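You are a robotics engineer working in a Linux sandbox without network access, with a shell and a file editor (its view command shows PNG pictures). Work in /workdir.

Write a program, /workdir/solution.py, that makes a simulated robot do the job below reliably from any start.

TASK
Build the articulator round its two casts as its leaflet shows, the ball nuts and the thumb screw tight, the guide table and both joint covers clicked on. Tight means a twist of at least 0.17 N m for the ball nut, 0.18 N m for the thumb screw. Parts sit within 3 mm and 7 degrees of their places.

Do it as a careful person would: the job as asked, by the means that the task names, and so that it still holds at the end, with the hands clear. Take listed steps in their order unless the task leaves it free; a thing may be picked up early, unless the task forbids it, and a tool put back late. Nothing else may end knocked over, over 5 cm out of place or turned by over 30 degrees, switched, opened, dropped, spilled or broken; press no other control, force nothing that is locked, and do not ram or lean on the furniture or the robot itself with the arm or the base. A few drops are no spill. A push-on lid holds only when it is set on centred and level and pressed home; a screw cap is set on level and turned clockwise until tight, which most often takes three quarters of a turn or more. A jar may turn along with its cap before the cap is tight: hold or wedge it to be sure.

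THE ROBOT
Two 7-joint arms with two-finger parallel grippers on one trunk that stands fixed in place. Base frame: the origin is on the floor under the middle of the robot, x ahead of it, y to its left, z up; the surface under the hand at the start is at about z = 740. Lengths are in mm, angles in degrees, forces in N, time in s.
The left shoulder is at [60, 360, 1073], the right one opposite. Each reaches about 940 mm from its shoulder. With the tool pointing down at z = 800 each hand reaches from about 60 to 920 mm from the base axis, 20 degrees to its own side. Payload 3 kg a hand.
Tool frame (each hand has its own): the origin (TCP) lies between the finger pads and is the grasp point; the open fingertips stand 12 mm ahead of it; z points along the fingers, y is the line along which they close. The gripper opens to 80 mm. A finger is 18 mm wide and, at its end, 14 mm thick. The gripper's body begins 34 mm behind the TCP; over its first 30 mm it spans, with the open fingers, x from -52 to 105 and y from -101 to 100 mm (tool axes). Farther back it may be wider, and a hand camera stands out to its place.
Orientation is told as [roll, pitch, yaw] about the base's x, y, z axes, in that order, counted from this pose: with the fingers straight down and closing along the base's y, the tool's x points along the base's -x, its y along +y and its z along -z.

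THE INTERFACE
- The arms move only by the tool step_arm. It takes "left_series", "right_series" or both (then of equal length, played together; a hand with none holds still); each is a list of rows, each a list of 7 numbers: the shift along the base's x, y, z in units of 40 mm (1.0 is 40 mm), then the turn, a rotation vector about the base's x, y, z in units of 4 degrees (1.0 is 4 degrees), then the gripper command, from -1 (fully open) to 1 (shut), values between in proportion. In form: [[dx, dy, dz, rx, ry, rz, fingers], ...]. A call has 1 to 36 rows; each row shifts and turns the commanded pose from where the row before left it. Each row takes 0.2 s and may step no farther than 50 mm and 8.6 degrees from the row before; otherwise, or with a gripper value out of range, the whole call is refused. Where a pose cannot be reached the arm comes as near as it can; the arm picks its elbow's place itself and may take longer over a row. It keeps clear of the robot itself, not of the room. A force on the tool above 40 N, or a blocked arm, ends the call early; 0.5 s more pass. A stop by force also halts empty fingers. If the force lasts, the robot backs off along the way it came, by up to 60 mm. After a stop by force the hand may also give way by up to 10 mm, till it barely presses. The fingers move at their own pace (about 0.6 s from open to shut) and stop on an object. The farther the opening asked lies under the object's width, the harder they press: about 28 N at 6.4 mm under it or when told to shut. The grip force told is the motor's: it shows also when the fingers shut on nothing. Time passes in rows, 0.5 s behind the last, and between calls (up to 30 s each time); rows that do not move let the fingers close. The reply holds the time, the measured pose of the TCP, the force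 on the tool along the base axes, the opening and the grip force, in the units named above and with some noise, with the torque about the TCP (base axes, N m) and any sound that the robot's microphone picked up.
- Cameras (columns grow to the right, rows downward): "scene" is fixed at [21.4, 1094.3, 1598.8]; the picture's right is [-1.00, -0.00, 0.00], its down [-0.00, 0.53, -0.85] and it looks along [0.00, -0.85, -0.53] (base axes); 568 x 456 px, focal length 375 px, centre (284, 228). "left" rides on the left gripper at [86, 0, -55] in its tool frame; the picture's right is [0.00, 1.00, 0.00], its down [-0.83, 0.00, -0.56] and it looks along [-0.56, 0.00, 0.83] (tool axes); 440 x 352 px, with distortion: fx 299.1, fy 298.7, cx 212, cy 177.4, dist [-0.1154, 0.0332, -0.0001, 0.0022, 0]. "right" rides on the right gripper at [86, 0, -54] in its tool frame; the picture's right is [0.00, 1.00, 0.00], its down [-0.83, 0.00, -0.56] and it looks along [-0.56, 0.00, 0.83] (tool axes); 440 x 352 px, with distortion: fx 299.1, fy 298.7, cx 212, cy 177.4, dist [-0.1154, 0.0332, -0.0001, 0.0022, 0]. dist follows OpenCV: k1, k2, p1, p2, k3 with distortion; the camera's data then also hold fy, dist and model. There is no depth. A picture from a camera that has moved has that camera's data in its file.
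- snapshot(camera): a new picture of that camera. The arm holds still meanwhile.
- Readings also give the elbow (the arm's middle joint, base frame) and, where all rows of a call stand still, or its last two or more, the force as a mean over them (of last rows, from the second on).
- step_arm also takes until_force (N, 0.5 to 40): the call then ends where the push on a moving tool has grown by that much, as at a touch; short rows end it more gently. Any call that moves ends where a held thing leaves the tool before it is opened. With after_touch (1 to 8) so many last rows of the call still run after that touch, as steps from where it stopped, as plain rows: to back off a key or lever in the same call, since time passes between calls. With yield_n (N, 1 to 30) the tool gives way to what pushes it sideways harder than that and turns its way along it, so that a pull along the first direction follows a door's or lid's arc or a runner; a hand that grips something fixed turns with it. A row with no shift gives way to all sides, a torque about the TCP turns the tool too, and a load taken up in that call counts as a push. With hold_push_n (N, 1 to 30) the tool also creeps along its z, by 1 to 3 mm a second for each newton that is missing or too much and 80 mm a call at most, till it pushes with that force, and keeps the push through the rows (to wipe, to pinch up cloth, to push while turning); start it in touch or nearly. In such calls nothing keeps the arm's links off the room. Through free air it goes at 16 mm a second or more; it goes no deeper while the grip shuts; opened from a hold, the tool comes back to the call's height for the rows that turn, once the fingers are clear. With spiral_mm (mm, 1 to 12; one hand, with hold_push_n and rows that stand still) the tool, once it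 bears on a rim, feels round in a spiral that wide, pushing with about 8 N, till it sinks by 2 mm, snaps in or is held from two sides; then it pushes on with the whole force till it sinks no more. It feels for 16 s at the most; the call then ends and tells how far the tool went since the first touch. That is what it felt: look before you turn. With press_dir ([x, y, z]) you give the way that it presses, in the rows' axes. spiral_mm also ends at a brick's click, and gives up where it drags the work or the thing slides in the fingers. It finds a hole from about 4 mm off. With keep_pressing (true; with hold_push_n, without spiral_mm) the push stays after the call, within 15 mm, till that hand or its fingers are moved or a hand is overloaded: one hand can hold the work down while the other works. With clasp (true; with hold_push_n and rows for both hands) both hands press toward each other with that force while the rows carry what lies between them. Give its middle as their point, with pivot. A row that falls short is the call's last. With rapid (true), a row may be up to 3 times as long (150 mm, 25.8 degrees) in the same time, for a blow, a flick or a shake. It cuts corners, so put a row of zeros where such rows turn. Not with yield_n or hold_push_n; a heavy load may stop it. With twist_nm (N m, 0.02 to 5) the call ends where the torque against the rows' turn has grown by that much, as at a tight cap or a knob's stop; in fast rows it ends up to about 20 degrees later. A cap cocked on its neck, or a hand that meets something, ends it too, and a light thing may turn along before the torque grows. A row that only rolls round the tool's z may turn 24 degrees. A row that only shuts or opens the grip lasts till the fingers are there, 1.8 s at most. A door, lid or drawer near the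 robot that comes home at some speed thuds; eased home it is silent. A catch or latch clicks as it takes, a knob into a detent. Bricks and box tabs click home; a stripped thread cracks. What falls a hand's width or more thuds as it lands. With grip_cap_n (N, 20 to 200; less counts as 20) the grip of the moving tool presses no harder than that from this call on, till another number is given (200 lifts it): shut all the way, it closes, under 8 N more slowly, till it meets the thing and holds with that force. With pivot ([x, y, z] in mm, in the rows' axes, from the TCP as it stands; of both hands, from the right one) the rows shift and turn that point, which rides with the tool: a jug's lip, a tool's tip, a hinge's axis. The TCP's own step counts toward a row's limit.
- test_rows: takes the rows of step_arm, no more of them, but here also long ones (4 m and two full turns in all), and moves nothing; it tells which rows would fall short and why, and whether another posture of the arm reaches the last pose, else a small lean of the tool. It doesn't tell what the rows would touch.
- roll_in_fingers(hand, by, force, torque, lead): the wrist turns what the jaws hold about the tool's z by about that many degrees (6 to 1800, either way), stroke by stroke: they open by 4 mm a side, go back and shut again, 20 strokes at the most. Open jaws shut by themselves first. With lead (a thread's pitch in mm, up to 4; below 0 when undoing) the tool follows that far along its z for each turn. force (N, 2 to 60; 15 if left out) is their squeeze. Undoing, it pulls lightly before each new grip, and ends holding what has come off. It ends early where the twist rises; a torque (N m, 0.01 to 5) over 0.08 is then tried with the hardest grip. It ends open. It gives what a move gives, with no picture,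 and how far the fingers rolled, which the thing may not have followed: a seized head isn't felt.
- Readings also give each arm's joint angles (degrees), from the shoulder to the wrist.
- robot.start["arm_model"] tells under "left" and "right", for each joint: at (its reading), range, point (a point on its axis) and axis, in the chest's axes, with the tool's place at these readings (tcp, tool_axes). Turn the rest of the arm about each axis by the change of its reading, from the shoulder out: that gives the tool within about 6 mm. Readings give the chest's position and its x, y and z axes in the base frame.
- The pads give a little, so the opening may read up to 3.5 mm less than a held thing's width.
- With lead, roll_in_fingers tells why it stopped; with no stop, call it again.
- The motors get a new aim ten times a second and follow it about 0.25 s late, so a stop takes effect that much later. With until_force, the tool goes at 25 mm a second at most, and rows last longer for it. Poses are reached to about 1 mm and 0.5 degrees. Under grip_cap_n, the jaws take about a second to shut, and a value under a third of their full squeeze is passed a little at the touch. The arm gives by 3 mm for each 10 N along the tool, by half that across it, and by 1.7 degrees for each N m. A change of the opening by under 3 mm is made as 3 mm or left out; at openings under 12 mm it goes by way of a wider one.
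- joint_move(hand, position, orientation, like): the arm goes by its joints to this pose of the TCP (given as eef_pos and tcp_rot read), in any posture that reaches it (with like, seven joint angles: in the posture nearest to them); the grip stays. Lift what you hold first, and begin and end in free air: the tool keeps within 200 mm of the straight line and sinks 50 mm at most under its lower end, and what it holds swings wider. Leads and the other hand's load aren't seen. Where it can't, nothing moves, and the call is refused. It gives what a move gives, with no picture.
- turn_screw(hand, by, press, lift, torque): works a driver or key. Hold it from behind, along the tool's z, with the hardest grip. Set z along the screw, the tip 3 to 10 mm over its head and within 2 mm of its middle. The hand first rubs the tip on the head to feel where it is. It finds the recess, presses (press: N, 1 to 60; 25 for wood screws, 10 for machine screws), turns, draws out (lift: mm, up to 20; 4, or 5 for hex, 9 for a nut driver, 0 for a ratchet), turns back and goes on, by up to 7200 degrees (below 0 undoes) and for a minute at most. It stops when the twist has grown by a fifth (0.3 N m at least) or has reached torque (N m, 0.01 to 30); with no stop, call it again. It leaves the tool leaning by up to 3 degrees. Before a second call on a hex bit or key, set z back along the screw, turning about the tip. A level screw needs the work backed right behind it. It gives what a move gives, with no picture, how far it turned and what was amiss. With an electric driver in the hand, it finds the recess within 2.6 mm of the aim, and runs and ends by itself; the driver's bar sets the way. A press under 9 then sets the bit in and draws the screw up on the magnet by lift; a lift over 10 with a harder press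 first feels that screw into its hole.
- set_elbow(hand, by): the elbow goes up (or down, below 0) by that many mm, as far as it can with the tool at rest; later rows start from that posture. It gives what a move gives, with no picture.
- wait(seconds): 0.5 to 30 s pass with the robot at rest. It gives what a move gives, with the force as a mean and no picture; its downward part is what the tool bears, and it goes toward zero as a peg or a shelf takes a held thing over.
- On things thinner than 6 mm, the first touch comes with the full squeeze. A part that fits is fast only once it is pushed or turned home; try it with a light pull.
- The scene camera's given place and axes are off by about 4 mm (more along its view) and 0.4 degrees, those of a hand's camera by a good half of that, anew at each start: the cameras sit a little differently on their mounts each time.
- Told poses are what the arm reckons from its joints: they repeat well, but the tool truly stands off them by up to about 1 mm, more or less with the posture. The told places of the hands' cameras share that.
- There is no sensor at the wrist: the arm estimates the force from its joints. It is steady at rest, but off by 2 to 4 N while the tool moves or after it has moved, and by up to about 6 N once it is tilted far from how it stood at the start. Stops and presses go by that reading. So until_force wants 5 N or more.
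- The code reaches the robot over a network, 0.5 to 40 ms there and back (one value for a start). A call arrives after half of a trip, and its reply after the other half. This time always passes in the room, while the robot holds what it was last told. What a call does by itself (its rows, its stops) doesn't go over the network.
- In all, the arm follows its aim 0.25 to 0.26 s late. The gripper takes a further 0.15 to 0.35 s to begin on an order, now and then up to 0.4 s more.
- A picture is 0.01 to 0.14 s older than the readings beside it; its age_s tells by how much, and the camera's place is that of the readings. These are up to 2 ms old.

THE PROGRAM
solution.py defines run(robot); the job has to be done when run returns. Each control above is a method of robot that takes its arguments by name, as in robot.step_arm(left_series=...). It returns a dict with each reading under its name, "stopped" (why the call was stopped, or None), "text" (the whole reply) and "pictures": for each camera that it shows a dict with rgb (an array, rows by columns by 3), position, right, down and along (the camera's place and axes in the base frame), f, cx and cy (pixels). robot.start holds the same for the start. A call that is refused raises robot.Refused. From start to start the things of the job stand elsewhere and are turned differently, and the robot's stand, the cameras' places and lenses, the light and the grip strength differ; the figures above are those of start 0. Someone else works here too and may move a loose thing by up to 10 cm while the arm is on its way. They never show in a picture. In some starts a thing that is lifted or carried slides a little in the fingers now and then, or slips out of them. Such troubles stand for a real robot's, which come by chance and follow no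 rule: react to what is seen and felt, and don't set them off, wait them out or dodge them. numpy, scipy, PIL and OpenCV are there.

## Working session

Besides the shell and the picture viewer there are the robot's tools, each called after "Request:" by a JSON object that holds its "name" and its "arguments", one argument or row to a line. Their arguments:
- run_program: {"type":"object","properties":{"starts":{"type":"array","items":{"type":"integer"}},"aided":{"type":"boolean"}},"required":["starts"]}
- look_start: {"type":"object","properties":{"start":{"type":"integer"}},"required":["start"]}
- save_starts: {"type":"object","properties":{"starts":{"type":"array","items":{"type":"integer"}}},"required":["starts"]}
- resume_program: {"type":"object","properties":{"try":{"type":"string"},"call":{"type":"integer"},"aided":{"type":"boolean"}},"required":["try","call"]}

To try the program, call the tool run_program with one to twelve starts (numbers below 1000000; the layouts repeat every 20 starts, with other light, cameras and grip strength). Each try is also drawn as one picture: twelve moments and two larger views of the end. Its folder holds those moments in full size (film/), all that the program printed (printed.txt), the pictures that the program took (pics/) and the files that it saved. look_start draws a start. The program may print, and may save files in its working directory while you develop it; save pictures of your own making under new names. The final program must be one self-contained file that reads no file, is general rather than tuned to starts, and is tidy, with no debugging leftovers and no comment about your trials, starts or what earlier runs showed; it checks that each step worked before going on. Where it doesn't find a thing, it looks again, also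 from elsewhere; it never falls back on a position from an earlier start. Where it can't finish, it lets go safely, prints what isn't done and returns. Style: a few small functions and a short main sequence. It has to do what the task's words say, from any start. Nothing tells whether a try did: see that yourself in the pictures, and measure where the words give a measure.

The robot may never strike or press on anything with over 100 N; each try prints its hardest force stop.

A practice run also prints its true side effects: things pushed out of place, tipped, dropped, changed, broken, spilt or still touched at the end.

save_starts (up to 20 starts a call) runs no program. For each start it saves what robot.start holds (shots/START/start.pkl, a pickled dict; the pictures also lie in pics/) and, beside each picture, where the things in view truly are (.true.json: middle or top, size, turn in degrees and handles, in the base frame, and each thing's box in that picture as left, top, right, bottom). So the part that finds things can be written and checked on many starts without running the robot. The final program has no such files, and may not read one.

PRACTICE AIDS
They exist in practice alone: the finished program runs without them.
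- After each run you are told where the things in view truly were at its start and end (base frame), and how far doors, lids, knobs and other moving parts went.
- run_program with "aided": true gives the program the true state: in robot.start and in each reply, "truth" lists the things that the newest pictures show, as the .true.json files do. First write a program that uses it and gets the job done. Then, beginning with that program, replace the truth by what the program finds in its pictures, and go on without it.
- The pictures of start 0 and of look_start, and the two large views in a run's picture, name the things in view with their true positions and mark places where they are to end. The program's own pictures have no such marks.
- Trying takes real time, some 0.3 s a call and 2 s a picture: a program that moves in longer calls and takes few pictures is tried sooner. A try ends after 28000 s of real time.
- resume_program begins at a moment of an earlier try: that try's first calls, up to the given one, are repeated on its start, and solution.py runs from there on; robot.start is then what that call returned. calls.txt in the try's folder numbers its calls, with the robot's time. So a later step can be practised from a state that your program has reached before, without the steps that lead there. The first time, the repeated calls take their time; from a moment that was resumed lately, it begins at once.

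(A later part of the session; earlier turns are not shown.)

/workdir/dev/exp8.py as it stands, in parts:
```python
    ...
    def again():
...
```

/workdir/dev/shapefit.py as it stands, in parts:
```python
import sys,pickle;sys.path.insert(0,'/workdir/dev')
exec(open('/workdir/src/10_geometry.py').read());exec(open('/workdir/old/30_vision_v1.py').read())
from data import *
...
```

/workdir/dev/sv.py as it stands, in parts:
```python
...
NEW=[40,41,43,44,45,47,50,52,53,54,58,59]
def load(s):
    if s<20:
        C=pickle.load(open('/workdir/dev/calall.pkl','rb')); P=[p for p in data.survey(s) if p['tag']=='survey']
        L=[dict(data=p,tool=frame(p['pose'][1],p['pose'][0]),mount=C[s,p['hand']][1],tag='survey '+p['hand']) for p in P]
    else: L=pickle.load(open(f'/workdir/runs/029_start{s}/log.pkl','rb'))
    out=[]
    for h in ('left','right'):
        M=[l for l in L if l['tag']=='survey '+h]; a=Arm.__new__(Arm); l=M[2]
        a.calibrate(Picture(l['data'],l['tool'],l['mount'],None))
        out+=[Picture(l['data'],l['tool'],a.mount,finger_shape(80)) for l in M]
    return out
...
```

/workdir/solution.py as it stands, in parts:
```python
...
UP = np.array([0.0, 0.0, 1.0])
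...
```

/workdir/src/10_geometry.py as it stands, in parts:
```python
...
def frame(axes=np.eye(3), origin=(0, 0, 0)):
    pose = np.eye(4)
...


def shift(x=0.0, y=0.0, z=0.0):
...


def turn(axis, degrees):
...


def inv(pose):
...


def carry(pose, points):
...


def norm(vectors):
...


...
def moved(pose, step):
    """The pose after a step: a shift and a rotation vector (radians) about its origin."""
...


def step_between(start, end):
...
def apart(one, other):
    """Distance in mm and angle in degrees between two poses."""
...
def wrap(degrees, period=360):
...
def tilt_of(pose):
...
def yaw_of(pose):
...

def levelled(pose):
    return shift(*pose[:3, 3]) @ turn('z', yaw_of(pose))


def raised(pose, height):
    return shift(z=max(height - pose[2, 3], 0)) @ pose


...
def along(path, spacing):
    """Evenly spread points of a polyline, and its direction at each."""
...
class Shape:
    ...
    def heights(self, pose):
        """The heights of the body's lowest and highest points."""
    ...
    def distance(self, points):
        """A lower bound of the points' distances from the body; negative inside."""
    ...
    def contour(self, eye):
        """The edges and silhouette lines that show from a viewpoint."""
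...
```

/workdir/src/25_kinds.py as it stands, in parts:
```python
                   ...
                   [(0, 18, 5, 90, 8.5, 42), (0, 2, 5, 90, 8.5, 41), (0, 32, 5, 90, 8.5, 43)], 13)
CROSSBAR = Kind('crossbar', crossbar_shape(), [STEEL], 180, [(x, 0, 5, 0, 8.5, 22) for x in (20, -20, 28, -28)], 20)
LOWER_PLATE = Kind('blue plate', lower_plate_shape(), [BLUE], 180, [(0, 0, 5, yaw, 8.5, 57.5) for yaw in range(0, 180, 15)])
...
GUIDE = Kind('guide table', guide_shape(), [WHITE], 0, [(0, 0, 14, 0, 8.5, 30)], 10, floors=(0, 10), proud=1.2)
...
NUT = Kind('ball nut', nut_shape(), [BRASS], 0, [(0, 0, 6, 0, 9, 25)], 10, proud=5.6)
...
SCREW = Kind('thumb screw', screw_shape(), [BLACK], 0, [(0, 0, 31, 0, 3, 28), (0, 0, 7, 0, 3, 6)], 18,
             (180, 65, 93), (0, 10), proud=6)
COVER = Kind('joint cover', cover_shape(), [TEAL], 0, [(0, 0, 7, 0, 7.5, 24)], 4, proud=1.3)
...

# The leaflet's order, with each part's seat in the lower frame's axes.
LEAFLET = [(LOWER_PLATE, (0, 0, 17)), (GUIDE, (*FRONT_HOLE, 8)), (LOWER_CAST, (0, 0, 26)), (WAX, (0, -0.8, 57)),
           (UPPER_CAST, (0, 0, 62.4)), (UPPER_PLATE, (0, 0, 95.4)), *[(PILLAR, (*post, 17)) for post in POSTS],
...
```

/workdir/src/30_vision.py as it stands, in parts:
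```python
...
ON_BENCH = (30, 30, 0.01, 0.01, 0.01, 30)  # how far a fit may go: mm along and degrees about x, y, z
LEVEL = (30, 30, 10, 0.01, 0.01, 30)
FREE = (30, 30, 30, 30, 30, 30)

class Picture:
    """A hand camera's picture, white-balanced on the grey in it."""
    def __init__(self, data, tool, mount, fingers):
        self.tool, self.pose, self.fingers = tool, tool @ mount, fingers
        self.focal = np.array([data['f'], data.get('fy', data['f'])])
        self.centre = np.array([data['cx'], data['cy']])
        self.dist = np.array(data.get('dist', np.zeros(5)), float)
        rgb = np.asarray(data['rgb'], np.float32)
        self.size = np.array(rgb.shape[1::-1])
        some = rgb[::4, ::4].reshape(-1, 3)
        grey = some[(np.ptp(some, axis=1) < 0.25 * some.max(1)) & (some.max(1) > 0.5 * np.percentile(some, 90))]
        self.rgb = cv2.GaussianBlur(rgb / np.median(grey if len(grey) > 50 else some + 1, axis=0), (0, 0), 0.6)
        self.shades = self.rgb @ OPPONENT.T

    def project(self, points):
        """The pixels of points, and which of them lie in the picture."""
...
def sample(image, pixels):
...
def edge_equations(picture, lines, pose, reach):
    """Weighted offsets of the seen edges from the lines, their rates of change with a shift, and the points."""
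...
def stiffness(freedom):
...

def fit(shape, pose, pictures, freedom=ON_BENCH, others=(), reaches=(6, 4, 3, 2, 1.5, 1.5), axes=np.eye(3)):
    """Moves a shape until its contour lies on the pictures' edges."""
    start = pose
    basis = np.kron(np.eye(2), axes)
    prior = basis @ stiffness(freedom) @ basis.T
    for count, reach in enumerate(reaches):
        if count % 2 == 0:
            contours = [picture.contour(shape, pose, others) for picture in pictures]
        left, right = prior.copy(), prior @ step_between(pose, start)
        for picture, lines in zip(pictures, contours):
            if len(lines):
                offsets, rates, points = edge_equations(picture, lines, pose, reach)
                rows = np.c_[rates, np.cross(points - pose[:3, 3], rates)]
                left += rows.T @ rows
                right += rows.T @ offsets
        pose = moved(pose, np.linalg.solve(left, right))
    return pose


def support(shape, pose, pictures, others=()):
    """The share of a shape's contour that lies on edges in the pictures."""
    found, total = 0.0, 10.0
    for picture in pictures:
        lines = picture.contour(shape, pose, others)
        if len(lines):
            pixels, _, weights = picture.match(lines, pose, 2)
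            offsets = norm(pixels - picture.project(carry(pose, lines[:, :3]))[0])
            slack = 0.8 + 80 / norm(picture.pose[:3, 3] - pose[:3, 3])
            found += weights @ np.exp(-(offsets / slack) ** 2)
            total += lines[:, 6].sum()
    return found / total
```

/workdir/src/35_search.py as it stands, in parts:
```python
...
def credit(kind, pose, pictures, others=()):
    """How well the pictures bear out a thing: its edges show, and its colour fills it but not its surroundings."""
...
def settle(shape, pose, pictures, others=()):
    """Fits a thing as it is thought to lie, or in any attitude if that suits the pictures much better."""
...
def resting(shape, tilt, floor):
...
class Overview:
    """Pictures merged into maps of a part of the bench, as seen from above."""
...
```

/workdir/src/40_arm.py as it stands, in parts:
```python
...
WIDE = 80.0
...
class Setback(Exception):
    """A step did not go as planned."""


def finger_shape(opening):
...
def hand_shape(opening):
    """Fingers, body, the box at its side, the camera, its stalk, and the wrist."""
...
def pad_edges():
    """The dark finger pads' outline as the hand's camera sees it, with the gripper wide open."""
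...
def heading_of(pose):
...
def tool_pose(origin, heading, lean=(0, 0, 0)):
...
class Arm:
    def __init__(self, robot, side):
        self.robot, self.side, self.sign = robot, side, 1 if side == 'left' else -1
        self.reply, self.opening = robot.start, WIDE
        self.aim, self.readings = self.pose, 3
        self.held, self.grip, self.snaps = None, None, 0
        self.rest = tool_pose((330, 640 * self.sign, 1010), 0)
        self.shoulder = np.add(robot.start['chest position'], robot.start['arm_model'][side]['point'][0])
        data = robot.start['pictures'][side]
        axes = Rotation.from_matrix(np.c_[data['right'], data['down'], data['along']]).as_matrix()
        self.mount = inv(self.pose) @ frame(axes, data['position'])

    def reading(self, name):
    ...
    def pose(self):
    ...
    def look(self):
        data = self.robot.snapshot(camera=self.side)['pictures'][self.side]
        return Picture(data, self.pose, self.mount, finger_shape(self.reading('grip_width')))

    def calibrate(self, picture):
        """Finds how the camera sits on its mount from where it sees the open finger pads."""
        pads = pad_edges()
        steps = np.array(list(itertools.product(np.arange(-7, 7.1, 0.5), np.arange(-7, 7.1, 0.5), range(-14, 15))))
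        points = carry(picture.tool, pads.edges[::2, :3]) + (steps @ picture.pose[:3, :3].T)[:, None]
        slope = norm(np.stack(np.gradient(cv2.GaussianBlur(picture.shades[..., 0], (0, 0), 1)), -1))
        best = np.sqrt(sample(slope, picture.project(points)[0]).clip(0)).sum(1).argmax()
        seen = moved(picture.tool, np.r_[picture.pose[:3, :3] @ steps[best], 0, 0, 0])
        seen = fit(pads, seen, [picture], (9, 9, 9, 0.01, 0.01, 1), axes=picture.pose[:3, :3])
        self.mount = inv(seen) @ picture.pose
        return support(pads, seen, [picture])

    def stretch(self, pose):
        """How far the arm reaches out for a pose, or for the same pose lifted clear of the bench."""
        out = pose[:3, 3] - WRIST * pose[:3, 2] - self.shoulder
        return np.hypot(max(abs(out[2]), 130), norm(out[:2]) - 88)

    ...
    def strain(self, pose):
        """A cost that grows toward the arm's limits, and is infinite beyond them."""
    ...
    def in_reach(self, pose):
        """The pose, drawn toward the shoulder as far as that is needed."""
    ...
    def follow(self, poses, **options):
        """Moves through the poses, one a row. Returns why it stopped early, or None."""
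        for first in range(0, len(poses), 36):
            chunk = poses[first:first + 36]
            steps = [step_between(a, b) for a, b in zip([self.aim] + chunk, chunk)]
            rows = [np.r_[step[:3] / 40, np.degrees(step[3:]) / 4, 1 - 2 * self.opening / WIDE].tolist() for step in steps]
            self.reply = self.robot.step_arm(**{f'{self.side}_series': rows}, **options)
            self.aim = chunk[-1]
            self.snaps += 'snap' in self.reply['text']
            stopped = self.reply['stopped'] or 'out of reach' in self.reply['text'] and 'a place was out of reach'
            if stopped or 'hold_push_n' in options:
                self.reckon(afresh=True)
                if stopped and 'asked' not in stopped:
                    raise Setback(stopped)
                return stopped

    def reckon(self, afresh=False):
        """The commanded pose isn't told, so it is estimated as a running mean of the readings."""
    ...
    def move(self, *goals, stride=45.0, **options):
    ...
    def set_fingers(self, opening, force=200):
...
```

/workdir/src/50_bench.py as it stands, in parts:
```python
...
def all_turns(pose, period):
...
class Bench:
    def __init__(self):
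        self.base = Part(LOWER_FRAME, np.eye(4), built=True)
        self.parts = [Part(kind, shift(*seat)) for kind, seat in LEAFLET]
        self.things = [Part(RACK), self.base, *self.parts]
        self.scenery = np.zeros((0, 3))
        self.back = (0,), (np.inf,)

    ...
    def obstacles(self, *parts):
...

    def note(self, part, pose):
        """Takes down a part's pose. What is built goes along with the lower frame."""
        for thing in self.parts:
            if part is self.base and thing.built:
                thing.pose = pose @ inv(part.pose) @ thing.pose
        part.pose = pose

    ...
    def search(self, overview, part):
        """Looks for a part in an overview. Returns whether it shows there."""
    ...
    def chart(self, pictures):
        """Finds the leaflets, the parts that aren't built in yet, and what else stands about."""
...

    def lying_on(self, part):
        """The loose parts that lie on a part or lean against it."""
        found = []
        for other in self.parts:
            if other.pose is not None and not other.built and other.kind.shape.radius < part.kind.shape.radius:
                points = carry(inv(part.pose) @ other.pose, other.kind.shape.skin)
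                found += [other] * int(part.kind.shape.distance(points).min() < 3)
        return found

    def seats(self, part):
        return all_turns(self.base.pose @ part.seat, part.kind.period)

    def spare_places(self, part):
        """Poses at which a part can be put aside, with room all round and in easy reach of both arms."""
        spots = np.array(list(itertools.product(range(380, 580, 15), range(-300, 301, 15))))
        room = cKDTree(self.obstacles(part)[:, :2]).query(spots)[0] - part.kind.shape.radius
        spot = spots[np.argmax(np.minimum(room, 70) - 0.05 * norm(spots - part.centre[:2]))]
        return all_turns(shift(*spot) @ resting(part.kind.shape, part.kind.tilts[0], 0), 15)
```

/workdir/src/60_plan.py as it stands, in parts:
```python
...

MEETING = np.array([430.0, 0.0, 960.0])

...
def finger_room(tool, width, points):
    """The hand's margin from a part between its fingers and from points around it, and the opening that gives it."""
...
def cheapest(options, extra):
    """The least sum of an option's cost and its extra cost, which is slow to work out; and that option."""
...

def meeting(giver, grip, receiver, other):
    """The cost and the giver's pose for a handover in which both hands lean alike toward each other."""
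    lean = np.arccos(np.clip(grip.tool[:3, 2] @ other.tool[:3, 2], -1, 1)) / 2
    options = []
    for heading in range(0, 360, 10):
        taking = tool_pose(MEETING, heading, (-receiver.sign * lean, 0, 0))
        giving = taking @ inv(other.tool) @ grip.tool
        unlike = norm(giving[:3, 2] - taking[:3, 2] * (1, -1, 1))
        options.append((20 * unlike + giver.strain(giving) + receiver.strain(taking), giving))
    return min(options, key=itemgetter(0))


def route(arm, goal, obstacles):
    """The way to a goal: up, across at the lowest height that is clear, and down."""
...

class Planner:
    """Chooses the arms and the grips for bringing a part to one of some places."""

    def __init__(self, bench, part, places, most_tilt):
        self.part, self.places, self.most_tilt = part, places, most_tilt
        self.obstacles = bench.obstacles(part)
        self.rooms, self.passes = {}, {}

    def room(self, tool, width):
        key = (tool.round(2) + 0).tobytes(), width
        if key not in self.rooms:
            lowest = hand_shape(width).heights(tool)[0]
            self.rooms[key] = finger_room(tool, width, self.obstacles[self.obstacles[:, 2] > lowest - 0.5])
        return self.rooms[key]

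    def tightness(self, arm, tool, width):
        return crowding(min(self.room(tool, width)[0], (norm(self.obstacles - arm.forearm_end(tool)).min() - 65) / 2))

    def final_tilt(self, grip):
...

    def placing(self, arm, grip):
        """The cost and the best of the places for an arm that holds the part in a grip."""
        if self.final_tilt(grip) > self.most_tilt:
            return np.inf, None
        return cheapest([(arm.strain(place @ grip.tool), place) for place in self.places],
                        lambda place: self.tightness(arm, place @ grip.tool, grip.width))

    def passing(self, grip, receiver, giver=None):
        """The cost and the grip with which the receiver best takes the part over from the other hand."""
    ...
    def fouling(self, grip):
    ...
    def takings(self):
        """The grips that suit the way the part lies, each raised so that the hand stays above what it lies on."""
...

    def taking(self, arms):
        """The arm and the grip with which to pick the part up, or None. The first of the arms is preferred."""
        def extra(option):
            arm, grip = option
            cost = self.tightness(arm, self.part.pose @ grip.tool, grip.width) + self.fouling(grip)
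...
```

```bash
cd /workdir && python3 - <<'E'
s=open('src/30_vision.py').read()
a=s.index('def fit(shape'); b=s.index('def support(')
s=s[:a]+'''def fit(shape, pose, pictures, freedom=ON_BENCH, others=(), pivot=None):
    """Moves a shape, along and about the axes of a pivot, until its contour lies on the pictures' edges."""
    start = pivot = shift(*pose[:3, 3]) if pivot is None else pivot
    offset = inv(pivot) @ pose
    basis = np.kron(np.eye(2), pivot[:3, :3])
    prior = basis @ stiffness(freedom) @ basis.T
    for count, reach in enumerate((7, 4, 3, 2, 1.5, 1.5)):
        if count % 2 == 0:
            contours = [picture.contour(shape, pivot @ offset, others) for picture in pictures]
        left, right = prior.copy(), prior @ step_between(pivot, start)
        for picture, lines in zip(pictures, contours):
            if len(lines):
                offsets, rates, points = edge_equations(picture, lines, pivot @ offset, reach)
                rows = np.c_[rates, np.cross(points - pivot[:3, 3], rates)]
                left += rows.T @ rows
                right += rows.T @ offsets
        pivot = moved(pivot, np.linalg.solve(left, right))
    return pivot @ offset


'''+s[b:]
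s=s.replace("        self.tool, self.pose, self.fingers = tool, tool @ mount, fingers\n","        self.data, self.tool, self.pose, self.fingers = data, tool, tool @ mount, fingers\n")
s=s.replace("LEVEL = (30, 30, 10, 0.01, 0.01, 30)\n","IN_HAND = (10, 1, 10, 0.05, 20, 0.05)\n")
open('src/30_vision.py','w').write(s)

s=open('src/40_arm.py').read()
a=s.index('    def calibrate(self'); b=s.index('    def stretch(')
s=s[:a]+'''    def calibrate(self, pictures):
        """Finds how the camera sits on its mount from where the open finger pads show in the pictures' mean."""
        rgb = np.mean([picture.data['rgb'] for picture in pictures], axis=0)
        mean, pads = Picture({**pictures[0].data, 'rgb': rgb}, np.eye(4), self.mount, None), pad_edges()
        across = np.arange(-7, 7.1, 0.5)
        steps = np.array(list(itertools.product(across, across, range(-14, 15)))) @ self.mount[:3, :3].T
        slope = norm(np.stack(np.gradient(cv2.GaussianBlur(mean.shades[..., 0], (0, 0), 1)), -1))
        best = np.sqrt(sample(slope, mean.project(pads.edges[::2, :3] + steps[:, None])[0]).clip(0)).sum(1).argmax()
        seen = fit(pads, shift(*steps[best]), [mean], (9, 9, 9, 0.01, 0.01, 1), pivot=frame(self.mount[:3, :3]))
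        self.mount = inv(seen) @ self.mount
        for picture in pictures:
            picture.pose = picture.tool @ self.mount

'''+s[b:]
s=s.replace("        self.held, self.grip, self.snaps = None, None, 0\n","        self.other, self.held, self.grip, self.snaps = None, None, None, 0\n")
open('src/40_arm.py','w').write(s)

s=open('src/10_geometry.py').read()
a=s.index('def levelled'); b=s.index('def raised')
s=s[:a]+'''def unspun(pose, like):
    """The pose of a round thing, turned about its own axis to be most like another."""
    return pose @ turn('z', yaw_of(inv(pose) @ like))


'''+s[b:]
open('src/10_geometry.py','w').write(s)

s=open('dev/sv.py').read()
s=s.replace("""a=Arm.__new__(Arm); l=M[2]
        a.calibrate(Picture(l['data'],l['tool'],l['mount'],None))
        out+=[Picture(l['data'],l['tool'],a.mount,finger_shape(80)) for l in M]""","""a=Arm.__new__(Arm); a.mount=M[0]['mount']
        Q=[Picture(l['data'],l['tool'],a.mount,finger_shape(80)) for l in M]; a.calibrate(Q); out+=Q""")
open('dev/sv.py','w').write(s)
E
cat > /tmp/t.py <<'E'
import sys;sys.path.insert(0,'/workdir/dev')
from sv import *
old={}
for f in sorted(glob.glob('/workdir/old/src_v3/*.py')): exec(open(f).read(),old)
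for s in NEW:
    L=pickle.load(open(f'/workdir/runs/029_start{s}/log.pkl','rb')); P=load(s)
    for h,p in (('left',P[0]),('right',P[-1])):
        new=inv(p.tool)@p.pose; E=[]
        for l in [l for l in L if l['tag']=='survey '+h][:5]:
            a=old['Arm'].__new__(old['Arm']); a.calibrate(old['Picture'](l['data'],l['tool'],l['mount'],None)); E.append((inv(new)@a.mount)[:3,3])
        print(s,h[0],np.median(E,0),np.std(E,0),end='   ')
    print()
E
python3 /tmp/t.py
```

```text
40 l [ 0.01  0.01 -0.01] [0.01 0.01 0.  ]   40 r [ 0.    0.01 -0.01] [0.01 0.01 0.01]   
41 l [-0.   -0.01 -0.01] [0.01 0.01 0.  ]   41 r [ 0.01  0.   -0.02] [0.01 0.02 0.01]   
43 l [ 0.01  0.02 -0.01] [0.01 0.02 0.01]   43 r [ 0.   -0.   -0.01] [0.   0.01 0.  ]   
44 l [ 0.    0.01 -0.01] [0.01 0.02 0.01]   44 r [ 0.    0.01 -0.01] [0.01 0.01 0.01]   
45 l [-0.01  0.01 -0.  ] [0.01 0.01 0.  ]   45 r [ 0.    0.   -0.01] [0.01 0.01 0.  ]   
47 l [-0.01  0.02 -0.02] [0.03 0.02 0.01]   47 r [-0.  0. -0.] [0.01 0.01 0.01]   
50 l [-0.    0.01 -0.01] [0.01 0.02 0.01]   50 r [-0.01  0.   -0.  ] [0. 0. 0.]   
52 l [-0.01  0.02 -0.01] [0.01 0.01 0.01]   52 r [-0. -0. -0.] [0.   0.01 0.01]   
53 l [-0.01  0.01  0.01] [0.01 0.01 0.01]   53 r [-0.  0.  0.] [0.   0.01 0.  ]   
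54 l [-0.01  0.01  0.  ] [0.01 0.01 0.01]   54 r [-0.01  0.   -0.  ] [0.01 0.01 0.01]   
58 l [-0.01  0.01 -0.01] [0.01 0.01 0.01]   58 r [ 0.    0.   -0.01] [0.01 0.01 0.01]   
59 l [-0.02  0.02  0.  ] [0.01 0.01 0.01]   59 r [-0.01 -0.   -0.  ] [0.01 0.   0.01]   
```

```bash
cd /workdir && python3 - <<'E'
s=open('src/60_plan.py').read()
a=s.index('class Planner'); b=s.index('    def room(self')
s=s[:a]+'''class Planner:
    """Chooses the arms and the grips for bringing a part to its seat, or for putting it aside."""

    def __init__(self, bench, part, aside=False, obstacles=None):
        self.part, self.arms = part, bench.arms
        self.places = bench.spare_places(part) if aside else bench.seats(part)
        self.most_tilt = 50 if aside else 5 if part.kind in THREADED else 21
        self.obstacles = bench.obstacles(part) if obstacles is None else obstacles
        self.rooms, self.passes = {}, {}

'''+s[b:]
a=s.index('    def taking(self')
s=s[:a]+'''    def onward(self, arm, grip):
        """The cost of getting the part to its place from a grip, by way of the other hand if it must be turned over."""
        if not self.turns_over(grip):
            return self.placing(arm, grip)[0]
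        key = arm, grip.width, grip.lean
        if key not in self.passes:
            self.passes[key] = self.passing(grip, arm.other)[0]
        return self.passes[key]

    def taking(self):
        """The cost, and the arm and grip with which to pick the part up. The arm at work is preferred."""
        def extra(option):
            arm, grip = option
            cost = self.tightness(arm, self.part.pose @ grip.tool, grip.width) + self.fouling(grip)
            return cost + self.onward(arm, grip) if cost < np.inf else cost
        return cheapest([(grip.cost + arm.strain(self.part.pose @ grip.tool) + rank, (arm, grip))
                         for grip in self.takings() for rank, arm in enumerate(self.arms)], extra)
'''
s=s.replace('''    def placing(self''','''    def turns_over(self, grip):
        return self.final_tilt(grip) > 60

    def placing(self''')
open('src/60_plan.py','w').write(s)
s=open('src/25_kinds.py').read()
s=s.replace("\n# The leaflet's order","THREADED, CLICKED = (NUT, SCREW), (GUIDE, COVER)\n\n# The leaflet's order")
s=s.replace("for x in (20, -20, 28, -28)]","for x in (24, -24, 30, -30, 0, 12, -12)]")
open('src/25_kinds.py','w').write(s)
s=open('src/50_bench.py').read()
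s=s.replace('''    def __init__(self):
''','''    def __init__(self, arms):
        self.arms = arms   # the one at work comes first
        self.gauge = None  # the arm whose camera last measured the lower frame
''')
s=s.replace("all_turns(self.base.pose @ part.seat, part.kind.period)","all_turns(self.base.pose @ part.seat @ shift(z=part.kind.proud), part.kind.period)")
s=s.replace("range(-300, 301, 15)","range(-330, 391, 15)")
s=s.replace('''    def note(self''','''    def obstacles_to_come(self, part):
        """What will stand about when it is the part's turn."""
        earlier = self.parts[:self.parts.index(part)]
        built = [carry(self.base.pose @ other.seat, other.kind.shape.skin) for other in earlier]
        return np.concatenate([self.obstacles(part, *earlier), *built])

    def note(self''')
a=s.index('    def lying_on'); b=s.index('    def seats(')
s=s[:a]+'''    def neighbours(self, part, within):
        """The other loose parts that lie within a distance of a part."""
        loose = [other for other in self.parts if other is not part and other.pose is not None and not other.built]
        return [other for other in loose
                if part.kind.shape.distance(carry(inv(part.pose) @ other.pose, other.kind.shape.skin)).min() < within]

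'''+s[b:]
open('src/50_bench.py','w').write(s)
E
cat > src/70_look.py <<'E'


# ---------------------------------------------------------------- looking

SURVEY_ROWS = [(424, 970, 0, 24), (670, 980, 0, 14), (758, 975, 180, -20)]  # the tool's x, z, heading and pitch
SURVEY_COLUMNS = {'left': (290, 150, 10), 'right': (-440, -280, -130)}


def park(bench, arm):
    if apart(arm.aim, arm.rest)[0] > 20:
        arm.move(*route(arm, arm.rest, bench.obstacles(arm.held)))


def travel(bench, arm, goal):
    """Moves an arm over the things on the bench to a pose, once the other arm is out of its way."""
    park(bench, arm.other)
    bench.arms = [arm, arm.other]
    arm.move(*route(arm, goal, bench.obstacles(arm.held)))


def look_from(bench, arm, poses):
    pictures = []
    for pose in poses:
        travel(bench, arm, pose)
        pictures.append(arm.look())
    return pictures


def stations(arm):
    return [tool_pose((x, y, z), heading, (0, np.radians(pitch), 0))
            for row, (x, z, heading, pitch) in enumerate(SURVEY_ROWS) for y in SURVEY_COLUMNS[arm.side][::(-1) ** row]]


def survey(bench):
    """Looks over the whole bench with both hands."""
    pictures = []
    for arm in bench.arms:
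        arm.opening = WIDE
        own = look_from(bench, arm, stations(arm))
        arm.calibrate(own)
        pictures += own
    bench.chart(pictures)
    bench.gauge = None


def relocate(bench, part):
    """Looks for a part around where it was last, and then all over the bench."""
    if part.pose is not None:
        centre, pictures = part.centre[:2], []
        for arm in bench.arms:
            arm.opening = WIDE
            pictures += look_from(bench, arm, [pose for pose in stations(arm) if all(abs(pose[:2, 3] - centre) < (300, 170))])
        if pictures and bench.search(Overview(pictures, centre.round() - 176, centre.round() + 176), part):
            return
    survey(bench)


def inspect(bench, arm, pivot=(0, 0, 0)):
    """Measures the lower frame anew, which may have been turned about a pivot on it. Returns the two pictures."""
    base = bench.base
    top = max(thing.kind.shape.heights(thing.pose)[1] for thing in bench.things if thing.built)
    poses = [arm.in_reach(tool_pose((*base.pose[:2, 3], top + 88), heading - 20 * arm.sign)) for heading in (-50, 50)]
    pictures = look_from(bench, arm, sorted(poses, key=lambda pose: abs(arm.heading(pose) - arm.heading(arm.aim))))
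    others = bench.others(base)
    guesses = [base.pose @ shift(*pivot) @ turn('z', -yaw) @ inv(shift(*pivot)) for yaw in range(0, 25 if any(pivot) else 1, 3)]
    merit, pose = best_fit(base.kind.shape, guesses, pictures, ON_BENCH, others)
    if merit < 0.25:
        raise Setback('the lower frame is not where it stood', base)
    bench.note(base, pose)
    bench.gauge = arm
    return pictures


def recheck(bench, part, pictures):
    """Refines a loose part's pose from close by, and makes sure that it still lies there."""
    kind, others = part.kind, bench.others(part)
    pose = fit(kind.shape, part.pose, pictures, ON_BENCH, others)
    if len(pictures) > 1:
        pose = settle(kind.shape, pose, pictures, others)
    if credit(kind, pose, pictures[-1:], others) < 0.15 or norm(carry(pose, kind.shape.middle) - part.centre) > 7:
        raise Setback(f'the {kind.name} is not where it lay')
    part.pose = pose if kind.period else unspun(pose, part.pose)


def regard(arm, picture):
    """Checks how the held part sits in the fingers, and takes note if it has slid."""
    kind, tool = arm.held.kind, picture.tool
    expected = tool @ inv(arm.grip.tool)
    steady = support(kind.shape, fit(kind.shape, expected, [picture], (0.1, 0.1, 0.1, 0.1, 0.2, 0.2), pivot=tool), [picture])
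    guesses = [tool @ turn('y', swing) @ shift(z=slide) @ inv(arm.grip.tool) for swing in (0, -8, 8) for slide in (0, 3)]
    merit, seen = best_fit(kind.shape, guesses, [picture], IN_HAND, pivot=tool)
    if merit > 1.15 * steady + 0.04:
        arm.grip = replace(arm.grip, tool=inv(seen) @ tool)
E
python3 - <<'E'
s=open('/workdir/src/30_vision.py').read()
s+='''

def best_fit(shape, guesses, pictures, freedom, others=(), pivot=None):
    """The support and the pose of the best of the fits from several guesses."""
    poses = [fit(shape, guess, pictures, freedom, others, pivot) for guess in guesses]
    return max(((support(shape, pose, pictures, others), pose) for pose in poses), key=itemgetter(0))
'''
open('/workdir/src/30_vision.py','w').write(s)
s=open('/workdir/src/40_arm.py').read()
s=s.replace('''    """A step did not go as planned."""
''','''    """A step did not go as planned. It may name a thing that has to be looked for."""

    def __init__(self, reason, missing=None):
        super().__init__(reason)
        self.missing = missing
''')
open('/workdir/src/40_arm.py','w').write(s)
E
```

```text
(no output)
```

```bash
cd /workdir && cat > src/75_carry.py <<'E'


# ---------------------------------------------------------------- taking and setting down

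def pinch(arm, part, grip):
    """Shuts the fingers on a part, and takes note of how it sits between them."""
    if abs(arm.set_fingers(0, part.kind.squeeze) - grip.width + 1) > 3.5:
        arm.set_fingers(grip.width + 12)
        raise Setback('the fingers missed it')
    arm.held, arm.grip = part, grip


def note_grip(arm, pose):
    """Takes note of the held part's pose. The pads' grooves align a round part and partly centre it."""
    tool = inv(pose) @ arm.pose
    if not arm.held.kind.period:
        x, _, z = carry(inv(arm.grip.tool), tool[:3, 3])
        tool = arm.grip.tool @ shift(x * arm.grip.width / 50, 0, z)
    arm.grip = replace(arm.grip, tool=tool)


def close_in(arm, *goals):
    if arm.move(*goals, until_force=10) and apart(arm.pose, goals[-1])[0] > 1.5 and arm.move(goals[-1], until_force=10):
        raise Setback('the hand met something on its way')


def pick(bench, planner, arm, grip):
    part = planner.part
    arm.opening = planner.room(part.pose @ grip.tool, grip.width)[1]
    pictures = look_from(bench, arm, [shift(z=65) @ part.pose @ grip.tool])
    recheck(bench, part, pictures)
    close_in(arm, shift(z=50) @ part.pose @ grip.tool, part.pose @ grip.tool)
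    recheck(bench, part, pictures + [arm.look()])
    if apart(arm.pose, part.pose @ grip.tool)[0] > 1.2:
        arm.move(part.pose @ grip.tool)
    pinch(arm, part, grip)
    part.pose = fit(part.kind.shape, part.pose, [arm.look()], ON_BENCH, bench.others(part))
    note_grip(arm, part.pose)


def hand_over(bench, planner, giver):
    """Turns the held part over by passing it to the other hand."""
    receiver, part, shape = giver.other, giver.held, giver.held.kind.shape
    grip = need(planner.passing(giver.grip, receiver, giver), 'the other hand can get no hold of it')
    giving = meeting(giver, giver.grip, receiver, grip)[1]
    travel(bench, giver, beside_meeting(giver))
    giver.move(giving)
    regard(giver, giver.look())
    pose, fingers = giver.pose @ inv(giver.grip.tool), [(finger_shape(giver.grip.width), giver.pose)]
    receiver.opening = finger_room(pose @ grip.tool, grip.width, carry(giver.pose, hand_shape(giver.grip.width).skin))[1]
    receiver.move(beside_meeting(receiver), pose @ grip.tool @ shift(z=-45))
    pictures = []
    for freedom in ((2, 2, 2, 0.01, 0.01, 0.01), (3, 3, 3, 0.5, 0.5, 0.5)):
        pictures.append(receiver.look())
        pose = fit(shape, pose, pictures, freedom, fingers, pivot=pose @ grip.tool)
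        close_in(receiver, pose @ grip.tool)
    pinch(receiver, part, grip)
    note_grip(receiver, pose)
    giver.held = None
    giver.set_fingers(giver.grip.width + 14)
    giver.move(giver.aim @ shift(z=-70), beside_meeting(giver), stride=30)
    park(bench, giver)
    receiver.move(beside_meeting(receiver))
    return receiver


def fetch(bench, planner, arm, grip):
    """Picks the part up. Returns the arm that then holds it the right way up."""
    pick(bench, planner, arm, grip)
    return hand_over(bench, planner, arm) if planner.turns_over(grip) else arm


def set_down(bench, planner, arm, entry):
    """Carries the held part over its place and lowers it until it rests there."""
    part = arm.held
    place = need(planner.placing(arm, arm.grip), 'it cannot be set down from this grip')
    regard(arm, *look_from(bench, arm, [shift(z=entry + 12) @ place @ arm.grip.tool]))
    goal = place @ arm.grip.tool
    arm.move(shift(z=entry + 3) @ goal, stride=4)
    for force in (8, 12):
        arm.move(shift(z=-5) @ goal, stride=2 if entry < 30 else 5, until_force=force)
        if arm.pose[2, 3] < goal[2, 3] + 2:
            break
    else:
        arm.follow([arm.aim] * 3, hold_push_n=9, spiral_mm=3)
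        arm.move(shift(z=4) @ arm.aim)
        arm.reckon(afresh=True)
    if arm.pose[2, 3] > goal[2, 3] + 2.5:
        raise Setback('it does not go down into its place')
    part.pose, arm.held = place, None


def let_go(arm):
    """Takes the push off the hand, so that it doesn't drop when the fingers open, and draws it back."""
    arm.follow([shift(z=arm.pose[2, 3] - arm.aim[2, 3]) @ arm.aim])
    arm.held = None
    arm.set_fingers(max(arm.reading('grip_width') + 7, arm.opening))
    arm.move(arm.in_reach(shift(z=45) @ arm.aim), stride=15)
E
cat > src/77_fasten.py <<'E'


# ---------------------------------------------------------------- fastening

HALF_STROKE = 135
FREE_TURN, MOST_TURN = 1950, 3300  # degrees that a thread surely runs freely, and at most


def click_home(arm, snaps):
    """Presses the held part harder and harder until one more snap has been heard."""
    start = shift(z=arm.pose[2, 3] - arm.aim[2, 3]) @ arm.aim
    for depth in np.arange(5, 21, 2):
        if arm.snaps == snaps and arm.reading('ft_force')[2] < 31:
            arm.follow([shift(z=-depth) @ start] * 2)
    if arm.snaps == snaps:
        raise Setback('it has not clicked')


class Thread:
    """Turns a pinched nut or screw down its thread of 1 mm pitch, while the hand's push keeps the work from turning along."""

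    def __init__(self, arm, travel):
        self.arm, self.travel, self.turned = arm, travel, 0
        self.top = np.r_[arm.aim[:2, 3], arm.pose[2, 3]]
        self.twists = []

    @property
    def place(self):
        return self.top - UP * min(self.turned / 360, self.travel)

    @property
    def stroke_left(self):
        return self.arm.heading(self.arm.aim) - self.arm.middle(self.arm.aim) + HALF_STROKE

    @property
    def tight(self):
        """A single reading of the twist is off by about 0.1 N m, so several in a row must be high."""
        return any(sum(self.twists[-count:]) > count * twist for count, twist in ((2, 0.36), (3, 0.28), (4, 0.24), (6, 0.2)))

    def bear_down(self, depth):
        self.arm.follow([tool_pose(self.place - UP * depth, heading_of(self.arm.aim))])

    def roll(self, degrees, **options):
        count = int(abs(degrees) / 23) + 1
        return self.arm.follow([self.arm.aim @ turn('z', degrees * (k + 1) / count) for k in range(count)], **options)

    def regrip(self):
        self.bear_down(0)
        self.arm.set_fingers(self.arm.grip.width + 11)
        self.bear_down(0)
        self.roll(self.stroke_left - 2 * HALF_STROKE)
        if abs(self.arm.set_fingers(0) - self.arm.grip.width + 1) > 3:
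            raise Setback('the fingers lost it while screwing')

    def advance(self, degrees, depth, **options):
        slid = self.arm.pose[2, 3] < self.place[2] - 2
        if self.stroke_left < 5 or slid:
            self.regrip()
        if abs(self.place[2] - depth - self.arm.aim[2, 3]) > 0.5:
            self.bear_down(depth)
        before = self.stroke_left
        stopped = self.roll(min(degrees, before), **options)
        self.turned += before - self.stroke_left
        self.twists.append(self.arm.reading('torque')[2])
        return stopped

    def tighten(self, free_turn):
        """Long strokes while the thread runs freely, short steps toward its end or after a stroke has been stopped."""
        wary = 0
        while not self.tight:
            if self.turned > MOST_TURN:
                raise Setback('it does not get tight')
            rising = self.twists[-1:] > [0.14]
            if self.turned < free_turn - 20 and not wary and not rising:
                wary = 3 * bool(self.advance(free_turn - self.turned, 5, twist_nm=0.3))
            else:
                self.advance(5 if rising else 10, 7)
                wary = max(wary - 1, 0)
E
cat > src/80_main.py <<'E'


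# ---------------------------------------------------------------- the job

EASY = 8  # the cost up to which a way of taking a part is good enough


def put_aside(bench, part):
    planner = Planner(bench, part, aside=True)
    arm = fetch(bench, planner, *need(planner.taking(), 'no hand can get at it'))
    set_down(bench, planner, arm, 3)
    let_go(arm)


def boxed_in(bench, part):
    """Whether a part would be much harder to get at once the articulator has grown beside it."""
    if part.pose is None:
        return False
    later = Planner(bench, part, True, bench.obstacles_to_come(part)).taking()[0]
    return later > EASY and later > Planner(bench, part, True).taking()[0] + 4


def in_the_way(bench, part):
    """The loose parts that lie on a part, lean against it or leave the fingers no room beside it."""
    touching = [other for other in bench.neighbours(part, 1.5) if other.kind.shape.radius < part.kind.shape.radius]
    cost = Planner(bench, part, True).taking()[0]
    if touching or cost < 2 * EASY:
        return touching
    return [other for other in bench.neighbours(part, 100) if other.kind is not PIN
            and Planner(bench, part, True, bench.obstacles(part, other)).taking()[0] < min(cost - EASY, 2 * EASY)][:1]


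def build_in(bench, part):
    """Brings a part to its seat, fastens it, and looks whether it sits there."""
    kind, sitting = part.kind, bench.misfit(part)[0] < part.kind.proud + 2 and part.kind.proud
    if not sitting:
        for other in in_the_way(bench, part):
            persist(bench, put_aside, other)
        if not Planner(bench, part).taking()[1]:
            put_aside(bench, part)
    planner = Planner(bench, part)
    arm, grip = need(planner.taking(), 'no hand can get at it')
    placer = arm.other if planner.turns_over(grip) else arm
    if bench.gauge is not placer:
        inspect(bench, placer)
    snaps = placer.snaps
    fetch(bench, planner, arm, grip)
    if not sitting:
        set_down(bench, Planner(bench, part), placer, kind.entry - kind.proud)
    placer.held = None
    if kind in THREADED:
        Thread(placer, bench.misfit(part)[0]).tighten(0 if sitting else FREE_TURN)
    if kind in CLICKED:
        click_home(placer, snaps)
    part.pose, part.built = bench.base.pose @ part.seat, True
    let_go(placer)
    verify(bench, part, inspect(bench, placer, part.seat[:3, 3] * (kind in THREADED)))


def verify(bench, part, pictures):
    kind, others = part.kind, bench.others(part)
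    part.pose = settle(kind.shape, part.pose, pictures, others)
    distance, angle = bench.misfit(part)
    if not kind.proud and (distance > 2.7 or angle > 5 or credit(kind, part.pose, pictures, others) < 0.1):
        part.built = False
        raise Setback('it does not sit in its place')


def free_hands(bench):
    """After a setback: sets down what a hand still holds, opens the hands and lifts them."""
    for arm in sorted(bench.arms, key=lambda arm: bool(arm.held)):
        if apart(arm.aim, arm.rest)[0] < 20:
            continue
        part = arm.held
        try:
            if part and arm.set_fingers(0, part.kind.squeeze) > 2:
                set_down(bench, Planner(bench, part, aside=True), arm, 3)
        except Setback as setback:
            print(f'Setting the {part.kind.name} down: {setback}.')
        if arm.held:
            part.pose = shift(*arm.pose[:2, 3]) @ resting(part.kind.shape, 0, 0)
        let_go(arm)


def persist(bench, step, part, tries=6):
    """Takes a step with a part. After a setback it looks for what went missing and tries again."""
    missing = None
    for _ in range(tries):
        try:
            for thing in (bench.base, part):
                if thing is missing or thing.pose is None:
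                    relocate(bench, thing)
                if thing.pose is None:
                    raise Setback(f'the {thing.kind.name} is nowhere to be seen', thing)
            return part.built or step(bench, part)
        except Setback as setback:
            print(f'{part.kind.name.capitalize()}: {setback}.')
            missing, bench.gauge = setback.missing or part, None
            free_hands(bench)
    raise Setback(f'gave up on the {part.kind.name}')


def run(robot):
    left, right = Arm(robot, 'left'), Arm(robot, 'right')
    left.other, right.other = right, left
    bench = Bench([left, right])
    try:
        persist(bench, None, bench.base)
        for part in bench.parts:
            if boxed_in(bench, part):
                persist(bench, put_aside, part)
        for part in bench.parts:
            persist(bench, build_in, part)
        park(bench, bench.arms[0])
    except Setback as setback:
        print(f'Stopped: {setback}.')
    undone = [part.kind.name for part in bench.parts if not part.built]
    print(f'Not done: {", ".join(undone)}.' if undone else 'The articulator is built.')
E
python3 - <<'E'
s=open('src/60_plan.py').read()
s=s.replace('MEETING = np.array([430.0, 0.0, 960.0])','MEETING = np.array([430.0, 0.0, 1000.0])')
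s=s.replace('''def meeting(giver''','''def need(choice, reason):
    cost, option = choice
    if cost == np.inf:
        raise Setback(reason)
    return option


def beside_meeting(arm):
    return tool_pose(MEETING + (0, 220 * arm.sign, 0), -30 * arm.sign)


def meeting(giver''')
open('src/60_plan.py','w').write(s)
s=open('src/50_bench.py').read()
s=s.replace('''    def seats(self''','''    def misfit(self, part):
        """How far a part is from its seat, in mm and in degrees."""
        error, period = inv(self.base.pose @ part.seat) @ part.pose, part.kind.period
        middle = part.kind.shape.middle
        return norm(carry(error, middle) - middle), np.hypot(tilt_of(error), wrap(yaw_of(error), period) if period else 0)

    def seats(self''')
open('src/50_bench.py','w').write(s)
s=open('src/40_arm.py').read()
s=s.replace('''            self.reply = self.robot.step_arm(**{f'{self.side}_series': rows}, **options)
''','''            try:
                self.reply = self.robot.step_arm(**{f'{self.side}_series': rows}, **options)
            except self.robot.Refused as refusal:
                raise Setback(f'a move was refused ({refusal})') from refusal
''').replace("if stopped and 'asked' not in stopped:","if stopped and 'asked' not in stopped and 'spiral_mm' not in options:")
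open('src/40_arm.py','w').write(s)
E
cat runs/028_start4/calls.txt | tail -3 | cut -c1-200
```

```text
502 665.1 s snapshot
503 665.2 s snapshot
504 665.2 s snapshot
```

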